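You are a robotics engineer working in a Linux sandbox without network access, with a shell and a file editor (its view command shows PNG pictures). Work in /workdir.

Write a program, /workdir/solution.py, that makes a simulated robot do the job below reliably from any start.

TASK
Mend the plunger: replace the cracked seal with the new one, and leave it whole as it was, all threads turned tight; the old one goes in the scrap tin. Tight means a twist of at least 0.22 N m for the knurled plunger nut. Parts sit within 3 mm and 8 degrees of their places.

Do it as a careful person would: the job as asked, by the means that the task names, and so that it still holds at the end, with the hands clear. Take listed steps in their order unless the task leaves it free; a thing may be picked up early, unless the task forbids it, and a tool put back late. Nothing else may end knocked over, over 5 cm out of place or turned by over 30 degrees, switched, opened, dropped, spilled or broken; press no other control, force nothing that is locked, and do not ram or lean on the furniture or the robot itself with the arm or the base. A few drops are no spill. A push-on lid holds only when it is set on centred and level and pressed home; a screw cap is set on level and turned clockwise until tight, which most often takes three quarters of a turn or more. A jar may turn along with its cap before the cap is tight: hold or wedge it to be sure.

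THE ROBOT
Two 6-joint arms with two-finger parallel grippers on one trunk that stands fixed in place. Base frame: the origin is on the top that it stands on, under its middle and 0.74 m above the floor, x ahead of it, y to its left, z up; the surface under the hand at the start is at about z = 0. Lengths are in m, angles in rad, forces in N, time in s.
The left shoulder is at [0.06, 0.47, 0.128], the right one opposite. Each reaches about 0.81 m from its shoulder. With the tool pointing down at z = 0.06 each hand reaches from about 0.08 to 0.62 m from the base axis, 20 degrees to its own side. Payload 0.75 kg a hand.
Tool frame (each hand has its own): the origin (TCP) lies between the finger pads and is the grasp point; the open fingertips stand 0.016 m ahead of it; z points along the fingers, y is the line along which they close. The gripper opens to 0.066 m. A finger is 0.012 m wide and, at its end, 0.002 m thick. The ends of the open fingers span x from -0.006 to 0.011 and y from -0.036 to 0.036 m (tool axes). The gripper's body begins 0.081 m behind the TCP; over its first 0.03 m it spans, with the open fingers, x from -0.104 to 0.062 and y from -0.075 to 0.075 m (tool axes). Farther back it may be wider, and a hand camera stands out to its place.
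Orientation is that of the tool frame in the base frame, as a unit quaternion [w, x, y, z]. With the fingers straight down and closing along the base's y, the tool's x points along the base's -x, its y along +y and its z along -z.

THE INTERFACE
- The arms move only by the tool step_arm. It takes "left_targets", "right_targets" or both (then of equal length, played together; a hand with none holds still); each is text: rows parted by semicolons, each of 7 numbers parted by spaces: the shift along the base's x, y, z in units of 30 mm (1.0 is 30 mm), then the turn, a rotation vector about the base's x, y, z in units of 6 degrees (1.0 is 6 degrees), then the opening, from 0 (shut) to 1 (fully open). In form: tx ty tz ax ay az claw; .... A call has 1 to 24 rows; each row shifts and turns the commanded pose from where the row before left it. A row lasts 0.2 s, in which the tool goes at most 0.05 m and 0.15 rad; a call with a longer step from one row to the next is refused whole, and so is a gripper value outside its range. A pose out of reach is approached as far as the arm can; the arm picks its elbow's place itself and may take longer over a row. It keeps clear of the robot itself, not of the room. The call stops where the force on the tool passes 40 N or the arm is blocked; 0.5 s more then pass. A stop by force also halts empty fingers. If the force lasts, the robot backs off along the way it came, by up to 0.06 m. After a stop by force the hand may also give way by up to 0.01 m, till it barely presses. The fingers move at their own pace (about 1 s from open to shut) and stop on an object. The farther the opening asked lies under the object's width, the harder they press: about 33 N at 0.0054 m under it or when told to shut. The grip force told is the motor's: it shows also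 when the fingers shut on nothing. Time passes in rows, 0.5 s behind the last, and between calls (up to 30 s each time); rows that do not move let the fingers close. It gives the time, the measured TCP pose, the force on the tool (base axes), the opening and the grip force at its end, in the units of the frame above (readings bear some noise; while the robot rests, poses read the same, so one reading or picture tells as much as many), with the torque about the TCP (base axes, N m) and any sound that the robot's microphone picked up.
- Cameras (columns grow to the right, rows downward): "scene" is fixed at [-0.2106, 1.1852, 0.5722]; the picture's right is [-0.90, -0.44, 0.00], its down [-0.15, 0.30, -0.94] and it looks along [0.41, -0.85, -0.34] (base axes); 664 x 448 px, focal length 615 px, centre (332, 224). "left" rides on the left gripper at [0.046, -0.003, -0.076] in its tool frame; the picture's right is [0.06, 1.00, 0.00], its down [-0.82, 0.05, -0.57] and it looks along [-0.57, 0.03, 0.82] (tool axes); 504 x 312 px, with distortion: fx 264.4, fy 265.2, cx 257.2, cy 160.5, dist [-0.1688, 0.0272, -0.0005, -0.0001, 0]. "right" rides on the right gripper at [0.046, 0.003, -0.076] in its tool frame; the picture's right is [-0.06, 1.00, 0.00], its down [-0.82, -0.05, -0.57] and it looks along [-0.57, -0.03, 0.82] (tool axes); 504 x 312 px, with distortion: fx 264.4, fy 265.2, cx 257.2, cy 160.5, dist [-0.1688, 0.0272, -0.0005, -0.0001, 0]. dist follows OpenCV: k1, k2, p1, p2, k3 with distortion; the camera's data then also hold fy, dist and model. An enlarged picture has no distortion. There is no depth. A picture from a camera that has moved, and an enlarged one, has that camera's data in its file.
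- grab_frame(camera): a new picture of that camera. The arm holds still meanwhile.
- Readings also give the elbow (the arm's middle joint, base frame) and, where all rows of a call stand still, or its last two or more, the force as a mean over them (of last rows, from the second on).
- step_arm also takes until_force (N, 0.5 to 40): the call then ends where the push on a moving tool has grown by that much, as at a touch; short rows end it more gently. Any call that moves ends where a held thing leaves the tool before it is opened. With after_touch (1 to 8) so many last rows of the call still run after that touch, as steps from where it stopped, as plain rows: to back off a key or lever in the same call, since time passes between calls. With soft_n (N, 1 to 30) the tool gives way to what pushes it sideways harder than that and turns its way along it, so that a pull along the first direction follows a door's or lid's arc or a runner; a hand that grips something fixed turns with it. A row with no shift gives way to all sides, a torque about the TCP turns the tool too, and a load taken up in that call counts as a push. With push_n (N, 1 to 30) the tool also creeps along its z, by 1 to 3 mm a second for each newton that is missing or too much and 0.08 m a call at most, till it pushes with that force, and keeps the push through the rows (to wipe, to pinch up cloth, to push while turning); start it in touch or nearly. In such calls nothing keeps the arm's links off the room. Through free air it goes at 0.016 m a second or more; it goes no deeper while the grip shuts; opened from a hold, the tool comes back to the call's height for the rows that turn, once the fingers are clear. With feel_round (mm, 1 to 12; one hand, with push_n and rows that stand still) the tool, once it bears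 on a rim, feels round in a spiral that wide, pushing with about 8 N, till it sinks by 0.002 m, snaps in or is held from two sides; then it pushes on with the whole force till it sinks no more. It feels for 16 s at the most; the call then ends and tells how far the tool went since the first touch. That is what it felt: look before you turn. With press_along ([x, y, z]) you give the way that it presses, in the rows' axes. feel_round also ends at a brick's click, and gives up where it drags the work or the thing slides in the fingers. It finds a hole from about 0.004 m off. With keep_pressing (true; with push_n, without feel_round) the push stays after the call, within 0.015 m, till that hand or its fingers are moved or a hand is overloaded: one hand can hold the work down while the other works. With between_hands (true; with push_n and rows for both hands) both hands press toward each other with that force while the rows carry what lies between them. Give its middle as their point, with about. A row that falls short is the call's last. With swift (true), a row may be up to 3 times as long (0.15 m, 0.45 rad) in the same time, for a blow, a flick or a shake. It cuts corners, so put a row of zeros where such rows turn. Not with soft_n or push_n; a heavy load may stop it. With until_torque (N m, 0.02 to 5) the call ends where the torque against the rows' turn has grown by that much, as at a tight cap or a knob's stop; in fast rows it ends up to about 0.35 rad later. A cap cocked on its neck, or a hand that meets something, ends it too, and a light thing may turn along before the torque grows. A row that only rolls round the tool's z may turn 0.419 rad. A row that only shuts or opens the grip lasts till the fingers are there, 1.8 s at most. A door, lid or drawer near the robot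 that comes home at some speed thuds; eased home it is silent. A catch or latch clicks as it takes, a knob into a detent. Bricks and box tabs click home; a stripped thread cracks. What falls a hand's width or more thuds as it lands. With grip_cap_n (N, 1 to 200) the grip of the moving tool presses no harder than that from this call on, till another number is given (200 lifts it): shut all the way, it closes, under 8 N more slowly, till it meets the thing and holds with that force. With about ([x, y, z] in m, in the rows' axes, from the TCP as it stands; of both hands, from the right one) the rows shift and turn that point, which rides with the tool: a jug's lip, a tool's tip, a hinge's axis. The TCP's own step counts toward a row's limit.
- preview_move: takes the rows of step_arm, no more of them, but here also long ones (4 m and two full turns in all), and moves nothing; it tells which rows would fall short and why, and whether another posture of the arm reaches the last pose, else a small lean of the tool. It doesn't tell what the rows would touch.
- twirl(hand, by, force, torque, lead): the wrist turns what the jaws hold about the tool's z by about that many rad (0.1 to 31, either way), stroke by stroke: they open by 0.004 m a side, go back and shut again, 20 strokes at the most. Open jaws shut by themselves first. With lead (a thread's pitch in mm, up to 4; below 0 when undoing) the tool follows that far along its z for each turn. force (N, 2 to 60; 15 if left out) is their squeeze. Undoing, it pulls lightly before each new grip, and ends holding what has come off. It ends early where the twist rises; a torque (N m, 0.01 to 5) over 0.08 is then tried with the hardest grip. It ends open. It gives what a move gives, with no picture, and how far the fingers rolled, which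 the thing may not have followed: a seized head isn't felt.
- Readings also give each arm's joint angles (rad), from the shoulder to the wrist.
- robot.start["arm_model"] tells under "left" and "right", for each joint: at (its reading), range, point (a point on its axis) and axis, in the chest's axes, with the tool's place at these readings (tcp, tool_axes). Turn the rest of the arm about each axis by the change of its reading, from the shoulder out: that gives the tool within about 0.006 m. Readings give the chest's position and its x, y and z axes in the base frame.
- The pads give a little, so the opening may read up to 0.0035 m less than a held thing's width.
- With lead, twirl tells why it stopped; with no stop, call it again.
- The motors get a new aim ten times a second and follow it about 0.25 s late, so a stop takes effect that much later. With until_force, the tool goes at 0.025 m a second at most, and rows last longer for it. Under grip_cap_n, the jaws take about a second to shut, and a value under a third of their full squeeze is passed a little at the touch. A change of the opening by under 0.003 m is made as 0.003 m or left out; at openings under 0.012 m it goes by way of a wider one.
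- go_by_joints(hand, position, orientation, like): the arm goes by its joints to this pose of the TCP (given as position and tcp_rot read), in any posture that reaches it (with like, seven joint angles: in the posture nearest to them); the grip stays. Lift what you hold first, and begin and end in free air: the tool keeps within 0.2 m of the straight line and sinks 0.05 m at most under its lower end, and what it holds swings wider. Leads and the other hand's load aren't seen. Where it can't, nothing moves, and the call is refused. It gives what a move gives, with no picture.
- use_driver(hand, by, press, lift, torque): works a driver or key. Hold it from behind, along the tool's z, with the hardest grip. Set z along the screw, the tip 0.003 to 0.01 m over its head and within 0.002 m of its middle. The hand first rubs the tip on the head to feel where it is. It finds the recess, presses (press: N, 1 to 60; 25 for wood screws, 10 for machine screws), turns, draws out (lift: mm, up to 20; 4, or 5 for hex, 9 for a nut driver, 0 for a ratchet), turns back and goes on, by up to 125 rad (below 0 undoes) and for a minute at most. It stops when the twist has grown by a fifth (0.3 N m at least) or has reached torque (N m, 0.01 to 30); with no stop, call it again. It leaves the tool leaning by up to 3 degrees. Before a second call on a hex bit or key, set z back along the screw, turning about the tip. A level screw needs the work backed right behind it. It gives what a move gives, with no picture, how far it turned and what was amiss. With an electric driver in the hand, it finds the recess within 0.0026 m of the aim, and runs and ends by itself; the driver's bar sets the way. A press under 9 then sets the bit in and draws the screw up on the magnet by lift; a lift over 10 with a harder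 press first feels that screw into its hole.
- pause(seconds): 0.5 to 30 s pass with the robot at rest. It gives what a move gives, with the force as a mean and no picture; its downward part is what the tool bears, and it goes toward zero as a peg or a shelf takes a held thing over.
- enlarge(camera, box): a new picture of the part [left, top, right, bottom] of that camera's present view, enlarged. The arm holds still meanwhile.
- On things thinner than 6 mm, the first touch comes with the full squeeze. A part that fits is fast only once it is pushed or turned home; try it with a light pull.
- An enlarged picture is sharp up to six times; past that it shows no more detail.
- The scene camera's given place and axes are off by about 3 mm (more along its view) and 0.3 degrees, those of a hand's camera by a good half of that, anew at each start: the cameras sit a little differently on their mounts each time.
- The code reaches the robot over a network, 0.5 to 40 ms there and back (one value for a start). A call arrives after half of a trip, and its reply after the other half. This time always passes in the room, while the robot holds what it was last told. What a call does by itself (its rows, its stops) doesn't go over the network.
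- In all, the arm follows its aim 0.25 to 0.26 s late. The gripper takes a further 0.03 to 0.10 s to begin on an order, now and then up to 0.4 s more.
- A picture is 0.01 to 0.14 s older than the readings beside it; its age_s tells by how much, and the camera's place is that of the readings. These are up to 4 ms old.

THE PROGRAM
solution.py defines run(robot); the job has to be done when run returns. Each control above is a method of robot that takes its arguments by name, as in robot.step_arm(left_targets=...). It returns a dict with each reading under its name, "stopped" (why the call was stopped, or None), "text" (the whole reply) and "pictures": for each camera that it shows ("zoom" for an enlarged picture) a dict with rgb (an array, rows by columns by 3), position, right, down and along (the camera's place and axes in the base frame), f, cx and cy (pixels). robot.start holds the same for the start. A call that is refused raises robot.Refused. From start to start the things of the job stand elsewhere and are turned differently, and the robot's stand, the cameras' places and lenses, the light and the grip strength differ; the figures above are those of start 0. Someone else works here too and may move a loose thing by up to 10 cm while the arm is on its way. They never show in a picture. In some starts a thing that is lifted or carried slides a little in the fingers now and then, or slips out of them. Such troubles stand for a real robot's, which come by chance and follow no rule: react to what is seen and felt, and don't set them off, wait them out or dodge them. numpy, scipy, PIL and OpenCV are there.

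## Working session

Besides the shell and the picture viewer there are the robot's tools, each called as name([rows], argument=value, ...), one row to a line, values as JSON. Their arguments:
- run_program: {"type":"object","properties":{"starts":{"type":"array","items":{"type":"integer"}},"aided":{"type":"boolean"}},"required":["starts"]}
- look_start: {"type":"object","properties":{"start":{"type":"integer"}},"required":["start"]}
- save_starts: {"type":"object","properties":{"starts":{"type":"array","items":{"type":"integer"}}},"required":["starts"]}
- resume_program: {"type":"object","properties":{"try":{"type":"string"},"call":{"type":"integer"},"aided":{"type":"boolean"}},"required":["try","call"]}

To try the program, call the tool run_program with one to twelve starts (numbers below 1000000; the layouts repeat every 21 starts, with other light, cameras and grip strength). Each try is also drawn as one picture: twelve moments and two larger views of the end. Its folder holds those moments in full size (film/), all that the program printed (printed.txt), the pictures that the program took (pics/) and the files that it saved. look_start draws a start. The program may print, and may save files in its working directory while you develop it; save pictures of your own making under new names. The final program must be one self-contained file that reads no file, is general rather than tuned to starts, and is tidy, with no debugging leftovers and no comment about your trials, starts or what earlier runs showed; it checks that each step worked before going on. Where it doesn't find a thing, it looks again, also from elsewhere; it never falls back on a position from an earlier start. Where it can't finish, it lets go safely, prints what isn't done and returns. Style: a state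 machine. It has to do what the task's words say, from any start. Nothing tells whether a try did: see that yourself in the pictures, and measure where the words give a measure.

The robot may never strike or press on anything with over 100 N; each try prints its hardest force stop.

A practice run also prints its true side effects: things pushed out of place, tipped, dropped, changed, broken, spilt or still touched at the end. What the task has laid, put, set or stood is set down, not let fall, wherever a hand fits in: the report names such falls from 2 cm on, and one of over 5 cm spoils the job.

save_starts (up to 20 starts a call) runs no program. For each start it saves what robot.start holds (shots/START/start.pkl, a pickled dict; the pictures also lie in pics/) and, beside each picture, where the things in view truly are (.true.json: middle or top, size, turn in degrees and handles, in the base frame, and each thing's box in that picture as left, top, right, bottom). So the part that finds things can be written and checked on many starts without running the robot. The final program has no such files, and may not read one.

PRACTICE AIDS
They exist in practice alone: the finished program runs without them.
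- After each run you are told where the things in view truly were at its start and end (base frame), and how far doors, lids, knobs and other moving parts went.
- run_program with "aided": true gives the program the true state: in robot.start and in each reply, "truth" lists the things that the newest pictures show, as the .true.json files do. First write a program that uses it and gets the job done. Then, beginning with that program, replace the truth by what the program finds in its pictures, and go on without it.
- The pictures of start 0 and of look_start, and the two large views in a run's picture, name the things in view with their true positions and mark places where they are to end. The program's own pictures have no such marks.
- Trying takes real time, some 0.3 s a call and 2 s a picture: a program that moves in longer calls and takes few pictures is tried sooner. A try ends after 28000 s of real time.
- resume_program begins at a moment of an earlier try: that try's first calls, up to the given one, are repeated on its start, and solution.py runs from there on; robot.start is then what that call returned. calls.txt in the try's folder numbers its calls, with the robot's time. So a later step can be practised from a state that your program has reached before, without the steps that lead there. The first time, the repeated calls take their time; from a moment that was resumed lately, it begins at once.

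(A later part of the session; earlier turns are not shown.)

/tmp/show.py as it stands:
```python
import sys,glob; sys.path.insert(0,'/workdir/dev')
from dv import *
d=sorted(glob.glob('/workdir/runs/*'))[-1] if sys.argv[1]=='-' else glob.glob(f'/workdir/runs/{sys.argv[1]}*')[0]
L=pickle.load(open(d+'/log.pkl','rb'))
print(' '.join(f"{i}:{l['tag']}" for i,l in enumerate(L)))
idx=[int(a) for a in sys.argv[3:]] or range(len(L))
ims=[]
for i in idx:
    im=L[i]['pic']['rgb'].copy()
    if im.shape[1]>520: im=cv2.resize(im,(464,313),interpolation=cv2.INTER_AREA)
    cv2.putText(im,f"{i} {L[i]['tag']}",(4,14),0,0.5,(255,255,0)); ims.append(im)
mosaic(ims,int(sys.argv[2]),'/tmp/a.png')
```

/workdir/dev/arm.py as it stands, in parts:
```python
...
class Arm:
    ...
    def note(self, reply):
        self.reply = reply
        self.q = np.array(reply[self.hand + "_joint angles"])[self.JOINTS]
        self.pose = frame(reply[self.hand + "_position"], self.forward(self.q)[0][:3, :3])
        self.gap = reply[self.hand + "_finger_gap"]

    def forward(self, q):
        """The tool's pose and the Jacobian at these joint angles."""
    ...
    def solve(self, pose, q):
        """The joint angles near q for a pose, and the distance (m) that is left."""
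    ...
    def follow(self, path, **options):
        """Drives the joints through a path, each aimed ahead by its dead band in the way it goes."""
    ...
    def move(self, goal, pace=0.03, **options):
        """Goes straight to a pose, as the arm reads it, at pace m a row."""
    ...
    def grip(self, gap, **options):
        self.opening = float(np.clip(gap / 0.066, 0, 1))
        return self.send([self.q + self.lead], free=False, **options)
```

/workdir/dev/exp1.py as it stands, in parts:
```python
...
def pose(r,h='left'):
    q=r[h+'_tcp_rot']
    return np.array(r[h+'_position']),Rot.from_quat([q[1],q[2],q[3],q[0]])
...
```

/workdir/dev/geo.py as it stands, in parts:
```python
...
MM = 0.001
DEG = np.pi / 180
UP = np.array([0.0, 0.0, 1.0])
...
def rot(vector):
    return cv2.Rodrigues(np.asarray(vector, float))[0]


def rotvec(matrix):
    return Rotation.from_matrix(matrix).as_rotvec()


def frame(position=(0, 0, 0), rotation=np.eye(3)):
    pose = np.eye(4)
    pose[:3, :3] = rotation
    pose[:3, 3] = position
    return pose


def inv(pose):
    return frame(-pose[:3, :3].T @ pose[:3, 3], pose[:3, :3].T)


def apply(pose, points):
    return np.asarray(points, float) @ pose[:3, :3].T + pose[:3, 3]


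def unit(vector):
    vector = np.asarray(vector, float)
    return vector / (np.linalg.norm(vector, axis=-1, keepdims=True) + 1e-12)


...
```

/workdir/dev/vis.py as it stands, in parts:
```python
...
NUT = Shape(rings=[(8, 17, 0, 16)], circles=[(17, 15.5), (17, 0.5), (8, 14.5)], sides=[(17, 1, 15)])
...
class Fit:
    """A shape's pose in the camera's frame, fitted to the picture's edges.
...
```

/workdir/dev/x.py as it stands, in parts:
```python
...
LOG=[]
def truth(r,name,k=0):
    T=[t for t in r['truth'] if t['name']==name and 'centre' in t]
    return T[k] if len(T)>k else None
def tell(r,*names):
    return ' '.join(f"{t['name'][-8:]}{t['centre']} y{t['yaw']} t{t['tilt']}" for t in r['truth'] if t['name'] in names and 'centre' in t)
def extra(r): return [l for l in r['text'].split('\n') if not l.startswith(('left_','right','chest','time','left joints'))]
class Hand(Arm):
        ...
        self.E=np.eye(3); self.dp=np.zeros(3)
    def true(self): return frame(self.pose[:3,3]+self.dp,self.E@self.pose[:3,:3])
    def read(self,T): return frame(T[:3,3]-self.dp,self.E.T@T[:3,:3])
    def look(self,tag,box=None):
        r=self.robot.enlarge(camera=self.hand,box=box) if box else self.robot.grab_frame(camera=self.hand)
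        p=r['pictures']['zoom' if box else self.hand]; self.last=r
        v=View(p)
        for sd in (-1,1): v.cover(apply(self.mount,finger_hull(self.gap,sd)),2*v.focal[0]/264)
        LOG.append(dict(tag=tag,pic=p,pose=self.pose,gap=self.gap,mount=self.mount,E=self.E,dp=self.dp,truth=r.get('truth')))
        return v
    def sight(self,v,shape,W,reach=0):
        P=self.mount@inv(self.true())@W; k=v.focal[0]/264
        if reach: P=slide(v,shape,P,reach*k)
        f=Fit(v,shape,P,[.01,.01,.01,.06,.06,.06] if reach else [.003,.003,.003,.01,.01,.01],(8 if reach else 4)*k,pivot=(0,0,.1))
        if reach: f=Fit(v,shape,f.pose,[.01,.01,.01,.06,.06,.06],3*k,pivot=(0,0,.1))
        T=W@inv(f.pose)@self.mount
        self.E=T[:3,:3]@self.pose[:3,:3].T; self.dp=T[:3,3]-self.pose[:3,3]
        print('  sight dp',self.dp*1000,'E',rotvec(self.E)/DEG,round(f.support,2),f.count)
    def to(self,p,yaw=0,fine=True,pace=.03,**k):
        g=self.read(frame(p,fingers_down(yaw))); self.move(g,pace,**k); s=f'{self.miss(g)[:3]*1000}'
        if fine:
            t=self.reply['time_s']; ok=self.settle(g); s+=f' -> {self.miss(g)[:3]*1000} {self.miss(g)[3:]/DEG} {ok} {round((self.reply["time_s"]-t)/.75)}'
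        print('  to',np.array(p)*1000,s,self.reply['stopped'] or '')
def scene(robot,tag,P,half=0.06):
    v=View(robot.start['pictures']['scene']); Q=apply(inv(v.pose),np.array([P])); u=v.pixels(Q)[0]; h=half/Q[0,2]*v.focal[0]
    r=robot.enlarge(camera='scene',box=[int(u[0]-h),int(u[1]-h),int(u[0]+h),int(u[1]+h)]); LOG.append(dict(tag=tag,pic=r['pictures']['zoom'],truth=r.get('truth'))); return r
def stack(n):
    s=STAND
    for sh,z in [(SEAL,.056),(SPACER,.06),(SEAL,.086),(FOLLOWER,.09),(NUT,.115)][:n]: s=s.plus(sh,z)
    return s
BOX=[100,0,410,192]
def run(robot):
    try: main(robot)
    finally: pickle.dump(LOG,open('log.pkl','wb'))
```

View /tmp/a.png

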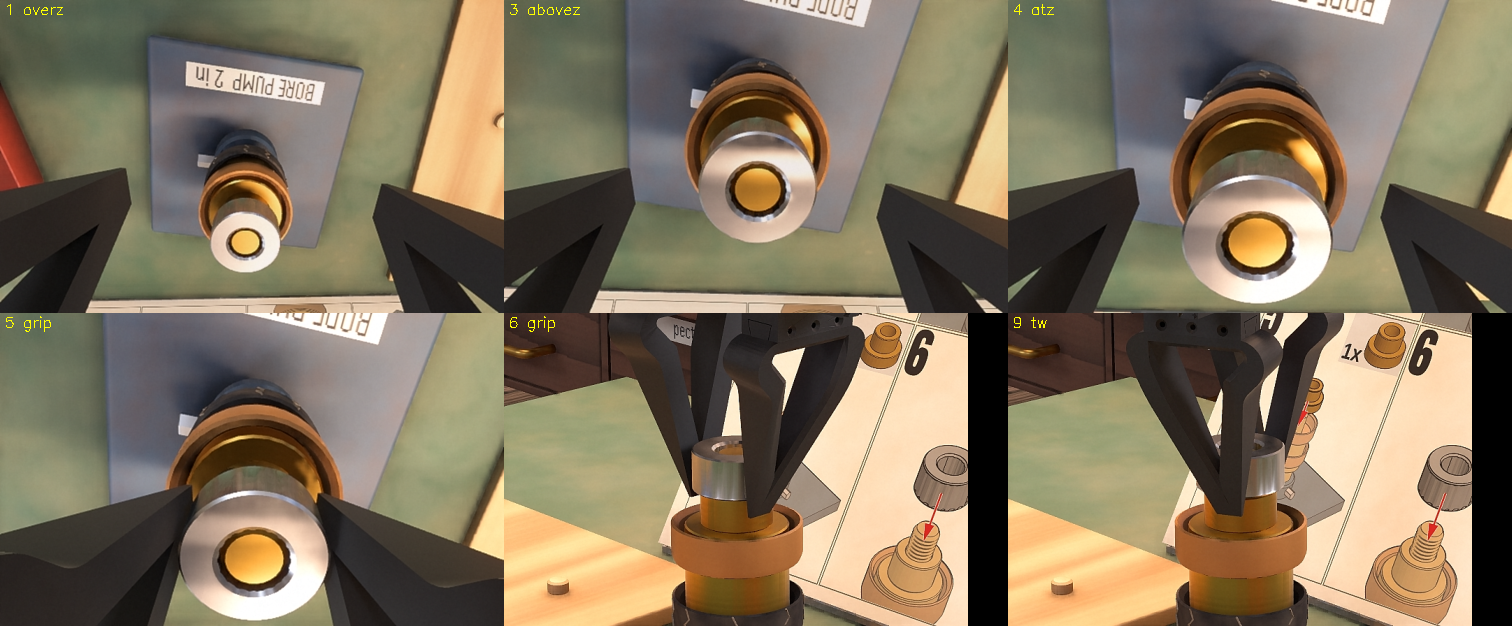

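```bash
cd /workdir; cat > dev/exp5.py <<'EOF'
def roll(A,q5,rise=0,step=0.4,**k):
    q=A.q.copy(); n=int(abs(q5-q[5])/step)+1
    if rise==0:
        d=(q5-q[5])/n; z=-A.pose[:3,2]
        z=-A.forward(A.q+A.SAG+A.lead)[0][:3,2]
        row=' '.join(f'{v:.5f}' for v in [0,0,0,*(z*d/(6*DEG)),A.opening])
        r=A.robot.step_arm(left_targets=';'.join([row]*n),**k); A.note(r); return r
    path=[];P=A.forward(q)[0]
    for u in np.arange(1,n+1)/n:
        p=A.solve(frame(P[:3,3]+UP*rise*u,P[:3,:3]),q)[0]; p[5]=q[5]+(q5-q[5])*u; path.append(p)
    return A.follow(path,free=False,**k)
def main(robot):
    A=Hand(robot,'left')
    robot.step_arm(right_targets=';'.join(['-0.1 -1 0 0 0 0 1']*5))
    t=truth(robot.start,'plunger stand'); S=np.array([*t['centre'][:2],0]); W=frame(S,rot(UP*t['yaw']*DEG))
    A.to(S+[-0.05,0,.21],fine=False)
    A.sight(A.look('over'),stack(5),W,30)
    A.to(S+[0,0,.155])
    A.sight(A.look('abovez',BOX),stack(5),W)
    A.to(S+[0.0,0,.126],pace=.01)
    A.grip(0.046)
    h=0.115
    for k in range(16):
        r=roll(A,-1.2); print('back',extra(r),A.q,A.true()[:3,3]*1000)
        v=A.look(f'n{k}',BOX)
        A.sight(v,stack(4),W)
        P=A.mount@inv(A.true())@W
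        f=Fit(v,NUT,P@frame([0,0,h]),[.0005,.0005,.003,.01,.01,1e-4],8); hh=(inv(P)@f.pose)[:3,3]; h=hh[2]
        T=A.true(); yaw=np.arctan2(-T[1,0],-T[0,0])
        A.to(S+[0,0,h+0.010],yaw)
        A.grip(0); z0=A.true()[2,3]
        r=roll(A,1.94,rise=0.001,step=.14); z1=A.true()[:3,3]
        print(k,'nut',hh*1000,round(f.support,2),'z',round(z0*1000,1),z1*1000,A.gap,extra(r),r['left_wrist_torque'],tell(A.last,'knurled plunger nut','plunger stand'))
        if h>0.122:
            lead=A.lead.copy()
            A.move(frame(A.pose[:3,3]+[0,0,.005],A.pose[:3,:3]),free=False); print('   pull',A.true()[:3,3]*1000,A.reply['left_contact_force'])
            r=scene(robot,'tw',S+[0,0,.12]); print(tell(r,'knurled plunger nut','plunger stand'))
            if A.true()[2,3]-z1[2]>0.003: break
            A.move(frame(z1-A.dp,A.pose[:3,:3]),free=False)
        A.grip(0.046)
    A.move(frame(A.pose[:3,3]+[0,0,.02],A.pose[:3,:3]))
    A.look('off',BOX); r=scene(robot,'off',S+[0,0,.12],.04); print(tell(r,'knurled plunger nut','plunger stand'))
EOF
cat dev/geo.py dev/vis.py dev/arm.py dev/x.py dev/exp5.py > solution.py
```

```text
(no output)
```

run_program(starts=[12], aided=true)

```text
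start 12: the program ran to its end; ended at 202 s after 171 calls; force stops 0; side effects: plunger nut is still touched; picture: runs/008_start12/film.png
truly, at the start (base frame, m): plunger stand middle [0.381, 0.123, 0.065], turned -97.0 degrees; seal middle [0.367, 0.441, 0.017], turned -112.0 degrees; brass spacer middle [0.381, 0.123, 0.073], turned -97.0 degrees; seal middle [0.381, 0.123, 0.094], turned -97.0 degrees; brass follower middle [0.381, 0.123, 0.102], turned -97.0 degrees; knurled plunger nut middle [0.381, 0.123, 0.123], turned -97.0 degrees; cracked seal middle [0.381, 0.123, 0.064], turned -97.0 degrees; scrap tin top [0.353, -0.104, 0.004], turned -84.0 degrees; scrap tin middle [0.353, -0.104, 0.018], turned -84.0 degrees; plunger parts board middle [0.333, 0.39, 0.008], turned -90.0 degrees; plunger leaflet middle [0.617, 0.125, 0.133], turned -89.0 degrees
truly, at the end (base frame, m): plunger stand middle [0.378, 0.128, 0.065], turned -96.0 degrees; seal middle [0.367, 0.441, 0.017], turned -112.0 degrees; brass spacer middle [0.378, 0.128, 0.073], turned -96.0 degrees; seal middle [0.378, 0.129, 0.094], turned -93.0 degrees; brass follower middle [0.377, 0.129, 0.103], turned -28.0 degrees; knurled plunger nut middle [0.375, 0.13, 0.176], turned 74.0 degrees; cracked seal middle [0.378, 0.128, 0.064], turned -96.0 degrees; scrap tin top [0.353, -0.104, 0.004], turned -84.0 degrees; plunger leaflet middle [0.617, 0.125, 0.133], turned -89.0 degrees; scrap tin middle [0.353, -0.104, 0.018], turned -84.0 degrees; plunger parts board middle [0.333, 0.39, 0.008], turned -90.0 degrees; brown shorts middle [0.311, -0.482, 0.032], its own corners (two of the hem, then the upper outer ends) [[0.268, -0.443, 0.001], [0.288, -0.55,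 0.001], [0.316, -0.561, 0.023], [0.225, -0.45, 0.001]], the middle of its top edge [0.325, -0.562, 0.051], 21% lying open
2.5 -0.5  1.4] E [-1.1  0.1 -3.9] 0.45 429
  to [381.  123.  129.1] [ 3.3 -2.8 -3.3] -> [ 0.1  0.5 -0.3] [0.4 0.5 0.5] True 2 
7 nut [ -0.2  -0.8 119.1] 0.28 z 128.2 [382.1 130.9 127.9] 0.0302 [] [-0.21, -0.17, -0.1] er stand[0.378, 0.128, 0.065] y-96.0 t0 nger nut[0.378, 0.128, 0.13] y74.0 t0
back [] [ 0.8  0.4  1.3 -0.   1.4 -1.2] [378.3 121.9 120.8]
  sight dp [ 2.5 -1.1  2.2] E [-1.1  0.1 -4.5] 0.41 396
  to [381.  123.  128.3] [ 3.5 -4.1  2.1] -> [ 0.4 -0.1 -1.1] [ 0.4 -0.3 -0.3] True 5 
8 nut [  0.   -0.4 118.3] 0.34 z 129.2 [381.2 128.5 128.7] 0.0298 [] [-0.15, -0.12, -0.12] er stand[0.378, 0.128, 0.065] y-96.0 t0 nger nut[0.378, 0.128, 0.131] y-105.0 t0
back [] [ 0.8  0.4  1.3 -0.   1.4 -1.2] [381.5 123.2 123.1]
  sight dp [ 2.9 -1.6  2.5] E [-1.1  0.2 -4.6] 0.44 406
  to [381.  123.  129.1] [-1.4 -2.4 -4.5] -> [ 0.1  0.  -1. ] [-0.1  0.1 -0.2] True 7 
9 nut [ -0.4  -0.8 119.1] 0.45 z 130.1 [381.5 127.8 129.6] 0.0298 [] [-0.08, -0.17, -0.11] er stand[0.378, 0.128, 0.065] y-96.0 t0 nger nut[0.378, 0.128, 0.132] y75.0 t0
back [] [ 0.8  0.4  1.3 -0.   1.4 -1.2] [379.6 122.1 121.9]
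  sight dp [ 2.5 -1.4  3.3] E [-1.4  0.  -4.7] 0.4 396
  to [381.  123.  129.5] [ 1.8 -2.9 -2.8] -> [-0.1 -0.2  1.1] [ 0.   0.3 -0.2] True 4 
10 nut [ -0.2  -0.9 119.5] 0.42 z 127.9 [381.2 128.9 127.8] 0.029 [] [-0.13, -0.15, -0.13] er stand[0.378, 0.128, 0.065] y-96.0 t0 nger nut[0.378, 0.128, 0.133] y-105.0 t0
back [] [ 0.8  0.4  1.3 -0.   1.4 -1.2] [380.5 123.4 121.5]
  sight dp [ 3.  -2.9  2. ] E [-1.5  0.3 -4.5] 0.49 392
  to [381.  123.  132.9] [ 4.8 -2.3  0.1] -> [-0.1  0.3 -0.1] [ 0.1 -0.5 -0.1] True 5 
11 nut [ -0.6  -0.7 122.9] 0.51 z 132.7 [380.9 125.3 131.6] 0.0299 [] [-0.22, -0.08, -0.09] er stand[0.378, 0.128, 0.065] y-96.0 t0 nger nut[0.378, 0.128, 0.134] y75.0 t0
   pull [380.9 125.3 132.4] [-14.6, 17.1, -22.4]
er stand[0.378, 0.128, 0.065] y-96.0 t0 nger nut[0.378, 0.128, 0.135] y-105.0 t0
back [] [ 0.8  0.5  1.2 -0.   1.5 -1.2] [380.3 123.  131.6]
  sight dp [ 3.5 -3.9  1.7] E [-1.5  0.7 -4.3] 0.54 427
  to [381.  123.  138.2] [-2.1 -1.8 -2.3] -> [-0.9  0.3  0.8] [ 0.3  0.4 -0.1] False 8 
12 nut [ -0.7   0.  128.2] 0.85 z 137.3 [381.1 124.1 138.5] 0.0322 [] [-0.25, -0.3, -0.04] er stand[0.378, 0.128, 0.065] y-96.0 t0 nger nut[0.378, 0.128, 0.135] y-105.0 t0
   pull [379.6 124.7 151.5] [-8.3, 9.8, -7.7]
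er stand[0.378, 0.128, 0.065] y-96.0 t0 nger nut[0.376, 0.129, 0.149] y74.0 t6
er stand[0.378, 0.128, 0.065] y-96.0 t0 nger nut[0.375, 0.13, 0.176] y74.0 t6
```

```bash
cd /workdir; grep -v '^back\|^  to' $(ls -d runs/* | tail -1)/printed.txt | sed 's/  */ /g;s/er stand.0.381, 0.123, 0.065. y-97.0 t0//' | head -30
```

```text
 sight dp [-0.3 0.1 3.9] E [ 0.6 0.2 -2.5] 0.87 527
 sight dp [0.2 0.9 0.5] E [ 0.4 -0.2 -2.6] 0.84 419
 sight dp [0. 0.9 1.2] E [ 0.2 0.1 -2.6] 0.62 426
0 nut [ -0.2 0. 116.1] 0.97 z 126.4 [379.9 121.4 129.4] 0.0322 [] [-0.11, -0.18, -0.07]  nger nut[0.381, 0.123, 0.123] y-97.0 t0
 sight dp [-0. 0.9 1.3] E [ 0.1 0.2 -2.7] 0.63 418
1 nut [ -0.3 0. 117.2] 0.97 z 128.8 [380.5 122.4 130.7] 0.0322 [] [0.22, 0.0, -0.08]  nger nut[0.381, 0.123, 0.124] y76.0 t0
 sight dp [0.2 1. 1.1] E [ 0.1 0.2 -2.6] 0.66 422
2 nut [ -0.3 -0. 118.2] 0.94 z 128.4 [380.6 123.7 130. ] 0.0322 [] [-0.22, -0.36, -0.1]  nger nut[0.381, 0.123, 0.125] y-106.0 t0
 sight dp [0.6 0.7 1.5] E [-0.3 0.4 -2.8] 0.62 416
3 nut [ -0.6 0. 119.4] 0.9 z 129.3 [380.7 123.1 131. ] 0.0322 [] [0.11, -0.02, -0.08]  nger nut[0.381, 0.123, 0.126] y74.0 t0
 sight dp [0.7 0.8 1.6] E [-0.4 0.3 -2.8] 0.63 418
4 nut [ -0.6 0.1 120.2] 0.94 z 129.9 [381. 124.1 131.9] 0.0322 [] [-0.19, -0.35, -0.07]  nger nut[0.381, 0.123, 0.127] y-107.0 t0
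 sight dp [0.8 0.1 1.6] E [-0.5 0.3 -3.1] 0.62 424
5 nut [ -0.8 -0. 121.2] 0.91 z 132.4 [380.9 124.2 134.3] 0.0322 [] [-0.27, -0.35, -0.06] er stand[0.381, 0.124, 0.065] y-97.0 t0 nger nut[0.381, 0.124, 0.128] y74.0 t0
 sight dp [ 0.7 -0.4 1.3] E [-0.5 0.3 -3.4] 0.61 428
6 nut [ -0.9 -0.2 122.2] 0.94 z 132.8 [380.1 125. 134.4] 0.0322 [] [-0.31, -0.49, -0.08] er stand[0.38, 0.125, 0.065] y-96.0 t0 nger nut[0.38, 0.125, 0.129] y-106.0 t0
 pull [378.2 127. 135.8] [-9.9, 12.3, -24.1]
er stand[0.378, 0.128, 0.065] y-96.0 t0 nger nut[0.378, 0.128, 0.13] y74.0 t0
 sight dp [ 2.5 -0.5 1.4] E [-1.1 0.1 -3.9] 0.45 429
7 nut [ -0.2 -0.8 119.1] 0.28 z 128.2 [382.1 130.9 127.9] 0.0302 [] [-0.21, -0.17, -0.1] er stand[0.378, 0.128, 0.065] y-96.0 t0 nger nut[0.378, 0.128, 0.13] y74.0 t0
 sight dp [ 2.5 -1.1 2.2] E [-1.1 0.1 -4.5] 0.41 396
8 nut [ 0. -0.4 118.3] 0.34 z 129.2 [381.2 128.5 128.7] 0.0298 [] [-0.15, -0.12, -0.12] er stand[0.378, 0.128, 0.065] y-96.0 t0 nger nut[0.378, 0.128, 0.131] y-105.0 t0
 sight dp [ 2.9 -1.6 2.5] E [-1.1 0.2 -4.6] 0.44 406
9 nut [ -0.4 -0.8 119.1] 0.45 z 130.1 [381.5 127.8 129.6] 0.0298 [] [-0.08, -0.17, -0.11] er stand[0.378, 0.128, 0.065] y-96.0 t0 nger nut[0.378, 0.128, 0.132] y75.0 t0
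 sight dp [ 2.5 -1.4 3.3] E [-1.4 0. -4.7] 0.4 396
10 nut [ -0.2 -0.9 119.5] 0.42 z 127.9 [381.2 128.9 127.8] 0.029 [] [-0.13, -0.15, -0.13] er stand[0.378, 0.128, 0.065] y-96.0 t0 nger nut[0.378, 0.128, 0.133] y-105.0 t0
 sight dp [ 3. -2.9 2. ] E [-1.5 0.3 -4.5] 0.49 392
11 nut [ -0.6 -0.7 122.9] 0.51 z 132.7 [380.9 125.3 131.6] 0.0299 [] [-0.22, -0.08, -0.09] er stand[0.378, 0.128, 0.065] y-96.0 t0 nger nut[0.378, 0.128, 0.134] y75.0 t0
 pull [380.9 125.3 132.4] [-14.6, 17.1, -22.4]
er stand[0.378, 0.128, 0.065] y-96.0 t0 nger nut[0.378, 0.128, 0.135] y-105.0 t0
```

```bash
cd /workdir; python3 /tmp/show.py - 3 2 8 12 17 18 19 | cut -c1-300;  python3 - <<'EOF'
import pickle,glob
from PIL import Image
L=pickle.load(open(sorted(glob.glob('runs/*'))[-1]+'/log.pkl','rb'))
a=Image.open('/tmp/a.png'); W=Image.new('RGB',(a.width,a.height+448)); W.paste(a,(0,0)); W.paste(Image.fromarray(L[-1]['pic']['rgb']),(0,a.height)); W.paste(Image.fromarray(L[-2]['pic']['rgb']).resize((720,448)),(680,a.height)); W.save('/tmp/a.png'); print(L[-1]['pic']['f'])
EOF
```

```text
0:over 1:abovez 2:n0 3:n1 4:n2 5:n3 6:n4 7:n5 8:n6 9:tw 10:n7 11:n8 12:n9 13:n10 14:n11 15:tw 16:n12 17:tw 18:off 19:off
5049.6
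```

View /tmp/a.png

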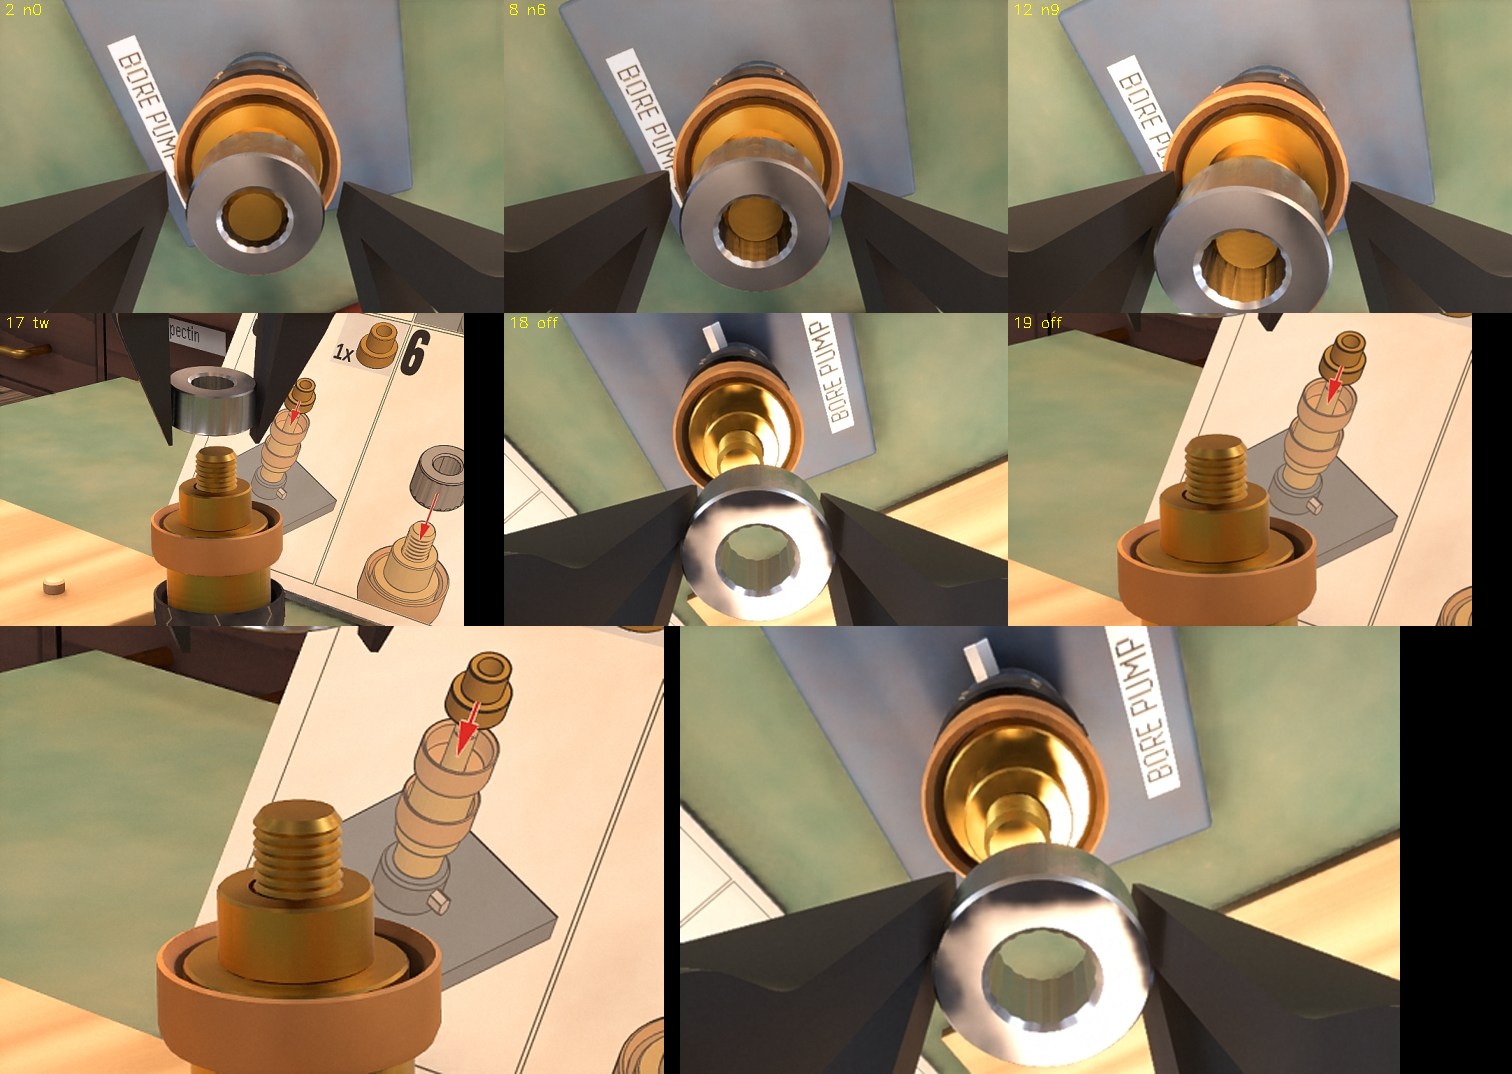

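```bash
cd /workdir; cat > dev/arm.py <<'EOF'
# ---------------------------------------------------------------- one arm

class Arm:
    """Moves one arm by its readings, and leads each joint across the dead band of its friction."""

    JOINTS = [0, 1, 3, 4, 5, 6]
    SLACK = np.array([0.8, 1.5, 1.5, 1.5, 1.5, 4.0]) * 0.001

    def __init__(self, robot, name):
        self.robot, self.name = robot, name
        start, model = robot.start, robot.start["arm_model"][name]
        chest = frame(start["chest position"], np.array(start["chest axes"]).T)
        self.home = np.array(model["at"])[self.JOINTS]
        self.limits = np.array(model["range"])[self.JOINTS]
        self.axes = unit(np.array(model["axis"])[self.JOINTS] @ chest[:3, :3].T)
        self.points = apply(chest, np.array(model["point"])[self.JOINTS])
        tool = Rotation.from_matrix(np.array(model["tool_axes"]).T).as_matrix()
        self.home_pose = chest @ frame(model["tcp"], tool)
        self.note(start)
        self.trim = np.zeros(6)
        self.aim = self.q + self.sag(self.q)
        self.opening = 1.0

    def note(self, reply):
        self.reply = reply
        self.q = np.array(reply[self.name + "_joint angles"])[self.JOINTS]
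        self.pose = frame(reply[self.name + "_position"], self.forward(self.q)[0][:3, :3])
        self.gap = reply[self.name + "_finger_gap"]

    def forward(self, q):
        """The tool's pose and the Jacobian at these joint angles."""
        pose, axes, points = np.eye(4), [], []
        for axis, point, change in zip(self.axes, self.points, q - self.home):
            axes.append(pose[:3, :3] @ axis)
            points.append(apply(pose, point))
            turn = rot(axis * change)
            pose = pose @ frame(point - turn @ point, turn)
        pose = pose @ self.home_pose
        return pose, np.hstack([np.cross(axes, pose[:3, 3] - np.array(points)), axes]).T

    def solve(self, pose, q):
        """The joint angles near q for a pose."""
        for _ in range(30):
            now, jacobian = self.forward(q)
            miss = np.r_[pose[:3, 3] - now[:3, 3], rotvec(pose[:3, :3] @ now[:3, :3].T)]
            if np.abs(miss).max() < 1e-6:
                break
            step = np.linalg.solve(jacobian.T @ jacobian + 1e-5 * np.eye(6), jacobian.T @ miss)
            q = np.clip(q + step / max(1, np.abs(step).max() / 0.3), *self.limits.T)
        return q

    def reach(self, position):
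        return float(np.linalg.norm(np.asarray(position)[:2] - self.points[0, :2]))

    def sag(self, q):
        """How far the aim lies from a joint that friction does not hold either way."""
        return np.array([0, -51 * self.reach(self.forward(q)[0][:3, 3]), -8, 0, 0, 0]) * 0.001 + self.trim

    def band(self):
        """Half the dead band of each joint; the shoulder's grows with the reach."""
        return np.array([2.2, 38 * self.reach(self.pose[:3, 3]), 6, 4, 4.5, 3]) * 0.001

    def lead(self):
        return self.aim - self.q - self.sag(self.q)

    def send(self, aims, turn_most=0.145, **options):
        """Plays joint aims as rows."""
        rows, before = [], self.forward(self.aim)[0]
        for aim in aims:
            after = self.forward(aim)[0]
            shift, turn = after[:3, 3] - before[:3, 3], rotvec(after[:3, :3] @ before[:3, :3].T)
            count = int(max(np.linalg.norm(shift) / 0.048, np.linalg.norm(turn) / turn_most)) + 1
            row = np.r_[shift / 0.03 / count, turn / (6 * DEG) / count, self.opening]
            rows += [" ".join(f"{value:.5f}" for value in row)] * count
            before = after
        for first in range(0, len(rows), 24):
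            text = ";".join(rows[first:first + 24])
            self.note(self.robot.step_arm(**{self.name + "_targets": text}, **options))
            if self.reply["stopped"]:
                break
        self.aim = self.q + self.sag(self.q) if self.reply["stopped"] else np.array(aims[-1])
        return self.reply

    def follow(self, path, free=True, **options):
        """Drives the joints along a path. In free air, a lag beyond the dead band trims the aims."""
        band = self.band()
        resting, aims = self.q, []
        lead = np.clip(self.lead(), -band, band)
        for q in path:
            driven = np.abs(q - resting) > self.SLACK
            lead = np.where(driven, np.sign(q - resting) * band, lead)
            resting = np.where(driven, q, resting)
            aims.append(resting + lead + self.sag(q))
        was = self.q
        self.send(aims, **options)
        if free and not self.reply["stopped"]:
            lag = self.lead()
            excess = np.where(np.abs(self.q - was) > 0.01, lag - lead, lag - np.clip(lag, -band, band))
            self.trim = np.clip(self.trim + excess, -0.06, 0.06)
        return self.reply

    def line(self, goal, pace):
        """Joint angles along the straight way to a pose as the arm reads it, pace m apart."""
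        start = self.pose
        shift, turn = goal[:3, 3] - start[:3, 3], rotvec(goal[:3, :3] @ start[:3, :3].T)
        count = int(max(np.linalg.norm(shift) / pace, np.linalg.norm(turn) / 0.12)) + 1
        origin, path = self.forward(self.q)[0][:3, 3], [self.q]
        for part in np.arange(1, count + 1) / count:
            path.append(self.solve(frame(origin + shift * part, rot(turn * part) @ start[:3, :3]), path[-1]))
        return path[1:]

    def move(self, goal, pace=0.035, **options):
        return self.follow(self.line(goal, pace), **options)

    def miss(self, goal):
        return np.r_[goal[:3, 3] - self.pose[:3, 3], rotvec(goal[:3, :3] @ self.pose[:3, :3].T)]

    def settle(self, goal, across=0.7 * MM, height=1.2 * MM, tries=7):
        """Trims the pose in free air, mostly with the light joints, till it is that near the goal."""
        for attempt in range(tries + 1):
            miss = self.miss(goal)
            level = np.linalg.norm(miss[3:]) < 1.0 * DEG
            if np.hypot(*miss[:2]) < across and abs(miss[2]) < height and level:
                return True
            if attempt == tries:
                return False
            if np.linalg.norm(miss[:3]) > 6 * MM or not level:
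                self.move(goal)
                continue
            ease = np.array([2, 10 if abs(miss[2]) > 0.8 * height else 0, 0, 10, 10, 10]) * 0.001
            scale = np.array([0.3 * MM, 0.3 * MM, 0.6 * MM, DEG, DEG, DEG])
            slopes = self.forward(self.q)[1] * ease / scale[:, None]
            self.follow([self.q + ease * np.linalg.solve(slopes.T @ slopes + np.eye(6), slopes.T @ (miss / scale))])

    def grip(self, gap, **options):
        self.opening = float(np.clip(gap / 0.066, 0, 1))
        return self.send([self.aim], **options)
EOF
python3 - <<'EOF'
s=open('/workdir/dev/x.py').read()
s=s.replace('self.hand','self.name')
s=s.replace("""    def true(self)""","""    def send(self,aims,**k):
        was=self.q; r=super().send(aims,**k); MOV.append(dict(aim=self.aim,q=self.q,was=was,trim=self.trim,pose=self.pose,F=r[self.name+'_contact_force'],gap=self.gap,t=r['time_s'])); return r
    def true(self)""")
s=s.replace("LOG=[]","LOG=[];MOV=[]").replace("finally: pickle.dump(LOG,open('log.pkl','wb'))","finally: pickle.dump(LOG,open('log.pkl','wb')); pickle.dump(MOV,open('mov.pkl','wb'))")
open('/workdir/dev/x.py','w').write(s)
EOF
cat > dev/exp6.py <<'EOF'
import time
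class Fake: pass
def main(robot):
    t0=time.time()
    print(robot.start.keys())
    F=Fake(); F.start=pickle.load(open('/workdir/shots/12/start.pkl','rb'))
    A=Hand(F,'left'); A.robot=robot
    r=robot.pause(seconds=0.5); A.note(r); A.aim=A.q+A.sag(A.q); A.opening=0
    A.E=rot(np.array([.4,-.1,-2.6])*DEG); A.dp=np.array([0,.0007,.001])
    S=np.array([.378,.128,0]); W=frame(S,rot(UP*-96*DEG))
    A.to(S+[-.05,0,.19],fine=False); A.look('nut held',BOX)
    def park(p,name):
        A.to([*p,.15],fine=False); A.to([*p,.04]); A.look(name+' low',BOX)
        A.to([*p,.0175-.003],fine=False,pace=.008,free=False); print(A.true()[:3,3]*1000,A.lead()*1000,A.reply['left_contact_force'])
        A.grip(.066); A.to([*p,.05],fine=False); A.look(name+' parked',BOX); print(tell(A.last,name))
        A.to([*p,.17],fine=False)
    park([.24,.17],'knurled plunger nut')
    for n,name,tip,w,p in [(4,'brass follower',.1045,.028,[.24,.09]),(3,'seal',.088,.051,[.18,.17]),(2,'brass spacer',.0745,.04,[.18,.09]),(1,'cracked seal',.058,.051,[.24,.01])]:
        A.to(S+[-.05,0,.18],fine=False); A.sight(A.look(f'st{n}',BOX),stack(n),W,10)
        A.to(S+[-.003,0,.16]); A.sight(A.look(f'ab{n}',BOX),stack(n),W)
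        A.to(S+[-.003,0,tip+.0155],pace=.015); A.sight(A.look(f'at{n}',BOX),stack(n),W)
        A.to(S+[-.003,0,tip+.0155]); A.grip(0); print(name,'gap',A.gap,A.true()[:3,3]*1000)
        A.look(f'grip{n}',BOX)
        A.to(S+[-.003,0,.17],fine=False,pace=.01,free=False); A.look(f'up{n}',BOX); print(tell(A.last,name,'plunger stand'))
        A.to([.27,S[1],.17],fine=False)
        foot={4:.091,3:.086,2:.06,1:.056}[n]
        A.to([*p,.15],fine=False); A.to([*p,.02+.0155+tip-foot]); A.look(name+' low',BOX)
        A.to([*p,.0155+tip-foot-.003],fine=False,pace=.008,free=False); print(A.true()[:3,3]*1000,A.lead()*1000,A.reply['left_contact_force'])
        A.grip(.066); A.to([*p,.055],fine=False); A.look(name+' parked',BOX); print(tell(A.last,name))
        A.to([*p,.17],fine=False)
    A.to(S+[-.05,0,.18],fine=False); A.sight(A.look('st0',BOX),stack(0),W,10)
    scene(robot,'rod',S+[0,0,.09],.05)
    A.to([.17,.1,.22],fine=False); A.look('all')
    print('real',time.time()-t0)
EOF
cat dev/geo.py dev/vis.py dev/arm.py dev/x.py dev/exp6.py > solution.py
```

```text
(no output)
```

resume_program(try="008_start12", call=171, aided=true)

```text
start 12: the program crashed; ended at 323 s after 146 calls; force stops 0; side effects: none; picture: runs/009_start12/film.png
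truly, at the start (base frame, m): plunger stand middle [0.381, 0.123, 0.065], turned -97.0 degrees; seal middle [0.367, 0.441, 0.017], turned -112.0 degrees; brass spacer middle [0.381, 0.123, 0.073], turned -97.0 degrees; seal middle [0.381, 0.123, 0.094], turned -97.0 degrees; brass follower middle [0.381, 0.123, 0.102], turned -97.0 degrees; knurled plunger nut middle [0.381, 0.123, 0.123], turned -97.0 degrees; cracked seal middle [0.381, 0.123, 0.064], turned -97.0 degrees; scrap tin top [0.353, -0.104, 0.004], turned -84.0 degrees; scrap tin middle [0.353, -0.104, 0.018], turned -84.0 degrees; plunger parts board middle [0.333, 0.39, 0.008], turned -90.0 degrees; plunger leaflet middle [0.617, 0.125, 0.133], turned -89.0 degrees
truly, at the end (base frame, m): plunger stand middle [0.378, 0.128, 0.065], turned -96.0 degrees; seal middle [0.367, 0.441, 0.017], turned -112.0 degrees; brass spacer middle [0.185, 0.088, 0.013], turned -98.0 degrees; seal middle [0.185, 0.169, 0.008], turned -93.0 degrees; brass follower middle [0.243, 0.088, 0.013], turned -28.0 degrees; knurled plunger nut middle [0.242, 0.167, 0.008], turned 14.0 degrees; cracked seal middle [0.243, 0.012, 0.008], turned -96.0 degrees; scrap tin top [0.353, -0.104, 0.004], turned -84.0 degrees; scrap tin middle [0.353, -0.104, 0.018], turned -84.0 degrees; plunger leaflet middle [0.617, 0.125, 0.133], turned -89.0 degrees; plunger parts board middle [0.333, 0.39, 0.008], turned -90.0 degrees; brown shorts middle [0.311, -0.482, 0.032], its own corners (two of the hem, then the upper outer ends) [[0.268, -0.443, 0.001], [0.288, -0.55, 0.001], [0.316, -0.561, 0.023], [0.225, -0.45, 0.001]], the middle of its top edge [0.325, -0.562, 0.051], 21% lying open
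7 
  sight dp [0.3 0.3 1.1] E [ 0.1  0.  -3.5] 0.82 297
  to [375. 128.  90.] [-1.2 -1.2  1.5] -> [ 0.4 -0.2 -0.8] [ 0.2 -0.1 -0.2] True 3 
brass spacer gap 0.0388 [373.1 128.4  91.1]
  to [375. 128. 170.] [ 1.2 -0.9  4.5] 
er stand[0.378, 0.128, 0.065] y-96.0 t0 s spacer[0.379, 0.13, 0.148] y-98.0 t1
  to [270. 128. 170.] [-2.7 -1.1 -1.2] 
  to [180.  90. 150.] [ 1.5 -2.1  2.3] 
  to [180.  90.  50.] [ 1.3  1.2 -2.9] -> [ 0.1  0.5 -0.2] [ 0.1  0.2 -0.2] True 4 
  to [180.  90.  27.] [-0.3  2.  -4.3] 
[180.3  88.   31.3] [-1.7 25.4 11.1  5.6 -3.7 -5.7] [-0.2, -2.9, 2.9]
  to [180.  90.  55.] [-0.8  1.  -3.2] 
s spacer[0.185, 0.088, 0.013] y-98.0 t0
  to [180.  90. 170.] [-0.8  1.1  0.1] 
  to [328. 128. 180.] [ 0.7 -0.7 -1. ] 
  sight dp [-0.7  0.   2.5] E [ 0.5 -0.2 -3.5] 0.95 404
  to [375. 128. 160.] [ 1.2  0.3 -0.7] -> [ 0.4 -0.2 -0.4] [-0.2 -0.3  0.4] True 3 
  sight dp [-0.4 -0.6  2.2] E [ 0.5 -0.2 -3.3] 0.8 330
  to [375.  128.   73.5] [-0.1  0.2 -1.5] -> [ 0.1 -0.5 -0.4] [ 0.1  0.1 -0.2] True 5 
  sight dp [ 0.1 -0.9  0.8] E [ 0.7 -0.  -3.5] 0.76 232
  to [375.  128.   73.5] [ 0.1 -0.9 -0.2] -> [ 0.4  0.1 -0.8] [ 0.1 -0.2 -0. ] True 2 
cracked seal gap 0.0491 [374.9 127.   74.7]
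  to [375. 128. 170.] [1.4 0.2 1. ] 
er stand[0.378, 0.128, 0.065] y-96.0 t0 ked seal[0.377, 0.13, 0.159] y-96.0 t0
  to [270. 128. 170.] [-0.6 -0.6 -2.4] 
  to [240.  10. 150.] [-0.1 -1.4  0.6] 
  to [240.   10.   37.5] [-0.9  2.7 -0.2] -> [-0.1  0.2  1.2] [-0.3  0.1 -0. ] True 3 
  to [240.   10.   14.5] [ 0.3 -0.4 -3.5] 
[239.7  10.4  18. ] [ -2.4  26.5   5.4   5.4 -10.6  -1. ] [3.2, -6.4, 13.2]
  to [240.  10.  55.] [ 0.5 -2.2  1.9] 
ked seal[0.243, 0.012, 0.008] y-96.0 t0
  to [240.  10. 170.] [0.5 1.4 1.5] 
  to [328. 128. 180.] [ 2.4  1.8 -1.5] 
  sight dp [-1.   0.6  2.3] E [ 0.3 -0.3 -3.4] 0.96 330
Traceback (most recent call last):
  File "solution.py", line 467, in run
    try: main(robot)
         ~~~~^^^^^^^
  File "solution.py", line 500, in main
    scene(robot,'rod',S+[0,0,.09],.05)
    ~~~~~^^^^^^^^^^^^^^^^^^^^^^^^^^^^^
  File "solution.py", line 459, in scene
    v=View(robot.start['pictures']['scene']); Q=apply(inv(v.pose),np.array([P])); u=v.pixels(Q)[0]; h=half/Q[0,2]*v.focal[0]
           ~~~~~~~~~~~~~~~~~~~~~~~^^^^^^^^^
KeyError: 'scene'
```

```bash
cd /workdir; head -c 1500 $(ls -d runs/* | tail -1)/printed.txt
```

```text
dict_keys(['stopped', 'text', 'time_s', 'left_position', 'left_tcp_rot', 'left_contact_force', 'left_wrist_torque', 'left_finger_gap', 'left_finger_force', 'left_joint angles', 'left_elbow', 'right_position', 'right_tcp_rot', 'right_contact_force', 'right_wrist_torque', 'right_finger_gap', 'right_finger_force', 'right_joint angles', 'right_elbow', 'chest position', 'chest axes', '8.78 times; it has an f, cx and cy of its own', 'truth', 'pictures', 'arm_model'])
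  to [328. 128. 190.] [-1.7  2.2 -0.7] 
  to [240. 170. 150.] [ 0.6  0.1 -0.4] 
  to [240. 170.  40.] [ 0.4 -1.7 -0.6] -> [0.1 0.6 1.1] [ 0.7  0.1 -0.1] True 4 
  to [240.  170.   14.5] [-2.4  2.7 -4.5] 
[242.4 167.3  19. ] [ 2.2 22.9 14.2  1.5 -5.1 -1.5] [1.7, -0.8, 5.0]
  to [240. 170.  50.] [-0.2  1.6 -2.5] 
nger nut[0.242, 0.167, 0.008] y14.0 t0
  to [240. 170. 170.] [ 1.2 -0.4  1.2] 
  to [328. 128. 180.] [ 0.  -1.  -2.1] 
  sight dp [-0.3  0.1  2.6] E [ 0.4 -0.1 -3.3] 0.91 527
  to [375. 128. 160.] [-0.5  0.6 -0.4] -> [-0.3 -0.2  0.1] [-0.4 -0.6 -0.3] True 3 
  sight dp [ 0.2 -0.1  1.7] E [ 0.4 -0.2 -3.4] 0.84 470
  to [375. 128. 120.] [-1.3 -0.6 -1.1] -> [-0.2 -0.2  0.5] [-0.1 -0.2 -0.3] True 1 
  sight dp [-0.1 -0.2  1. ] E [ 0.6 -0.1 -3.4] 0.81 420
  to [375. 128. 120.] [1.1 0.1 2.1] -> [ 0.2  0.  -0.2] [ 0.  -0.   0.3] True 1 
brass follower gap 0.0274 [375.4 127.8 121.2]
  to [375. 128. 170.] [ 0.4 -0.3  5.2] 
er stand[0.378, 0.128, 0.065] y-96.0 t0 follower[0.376, 0.129, 0.147] y-28.0 t0
  to [270. 128. 170
```

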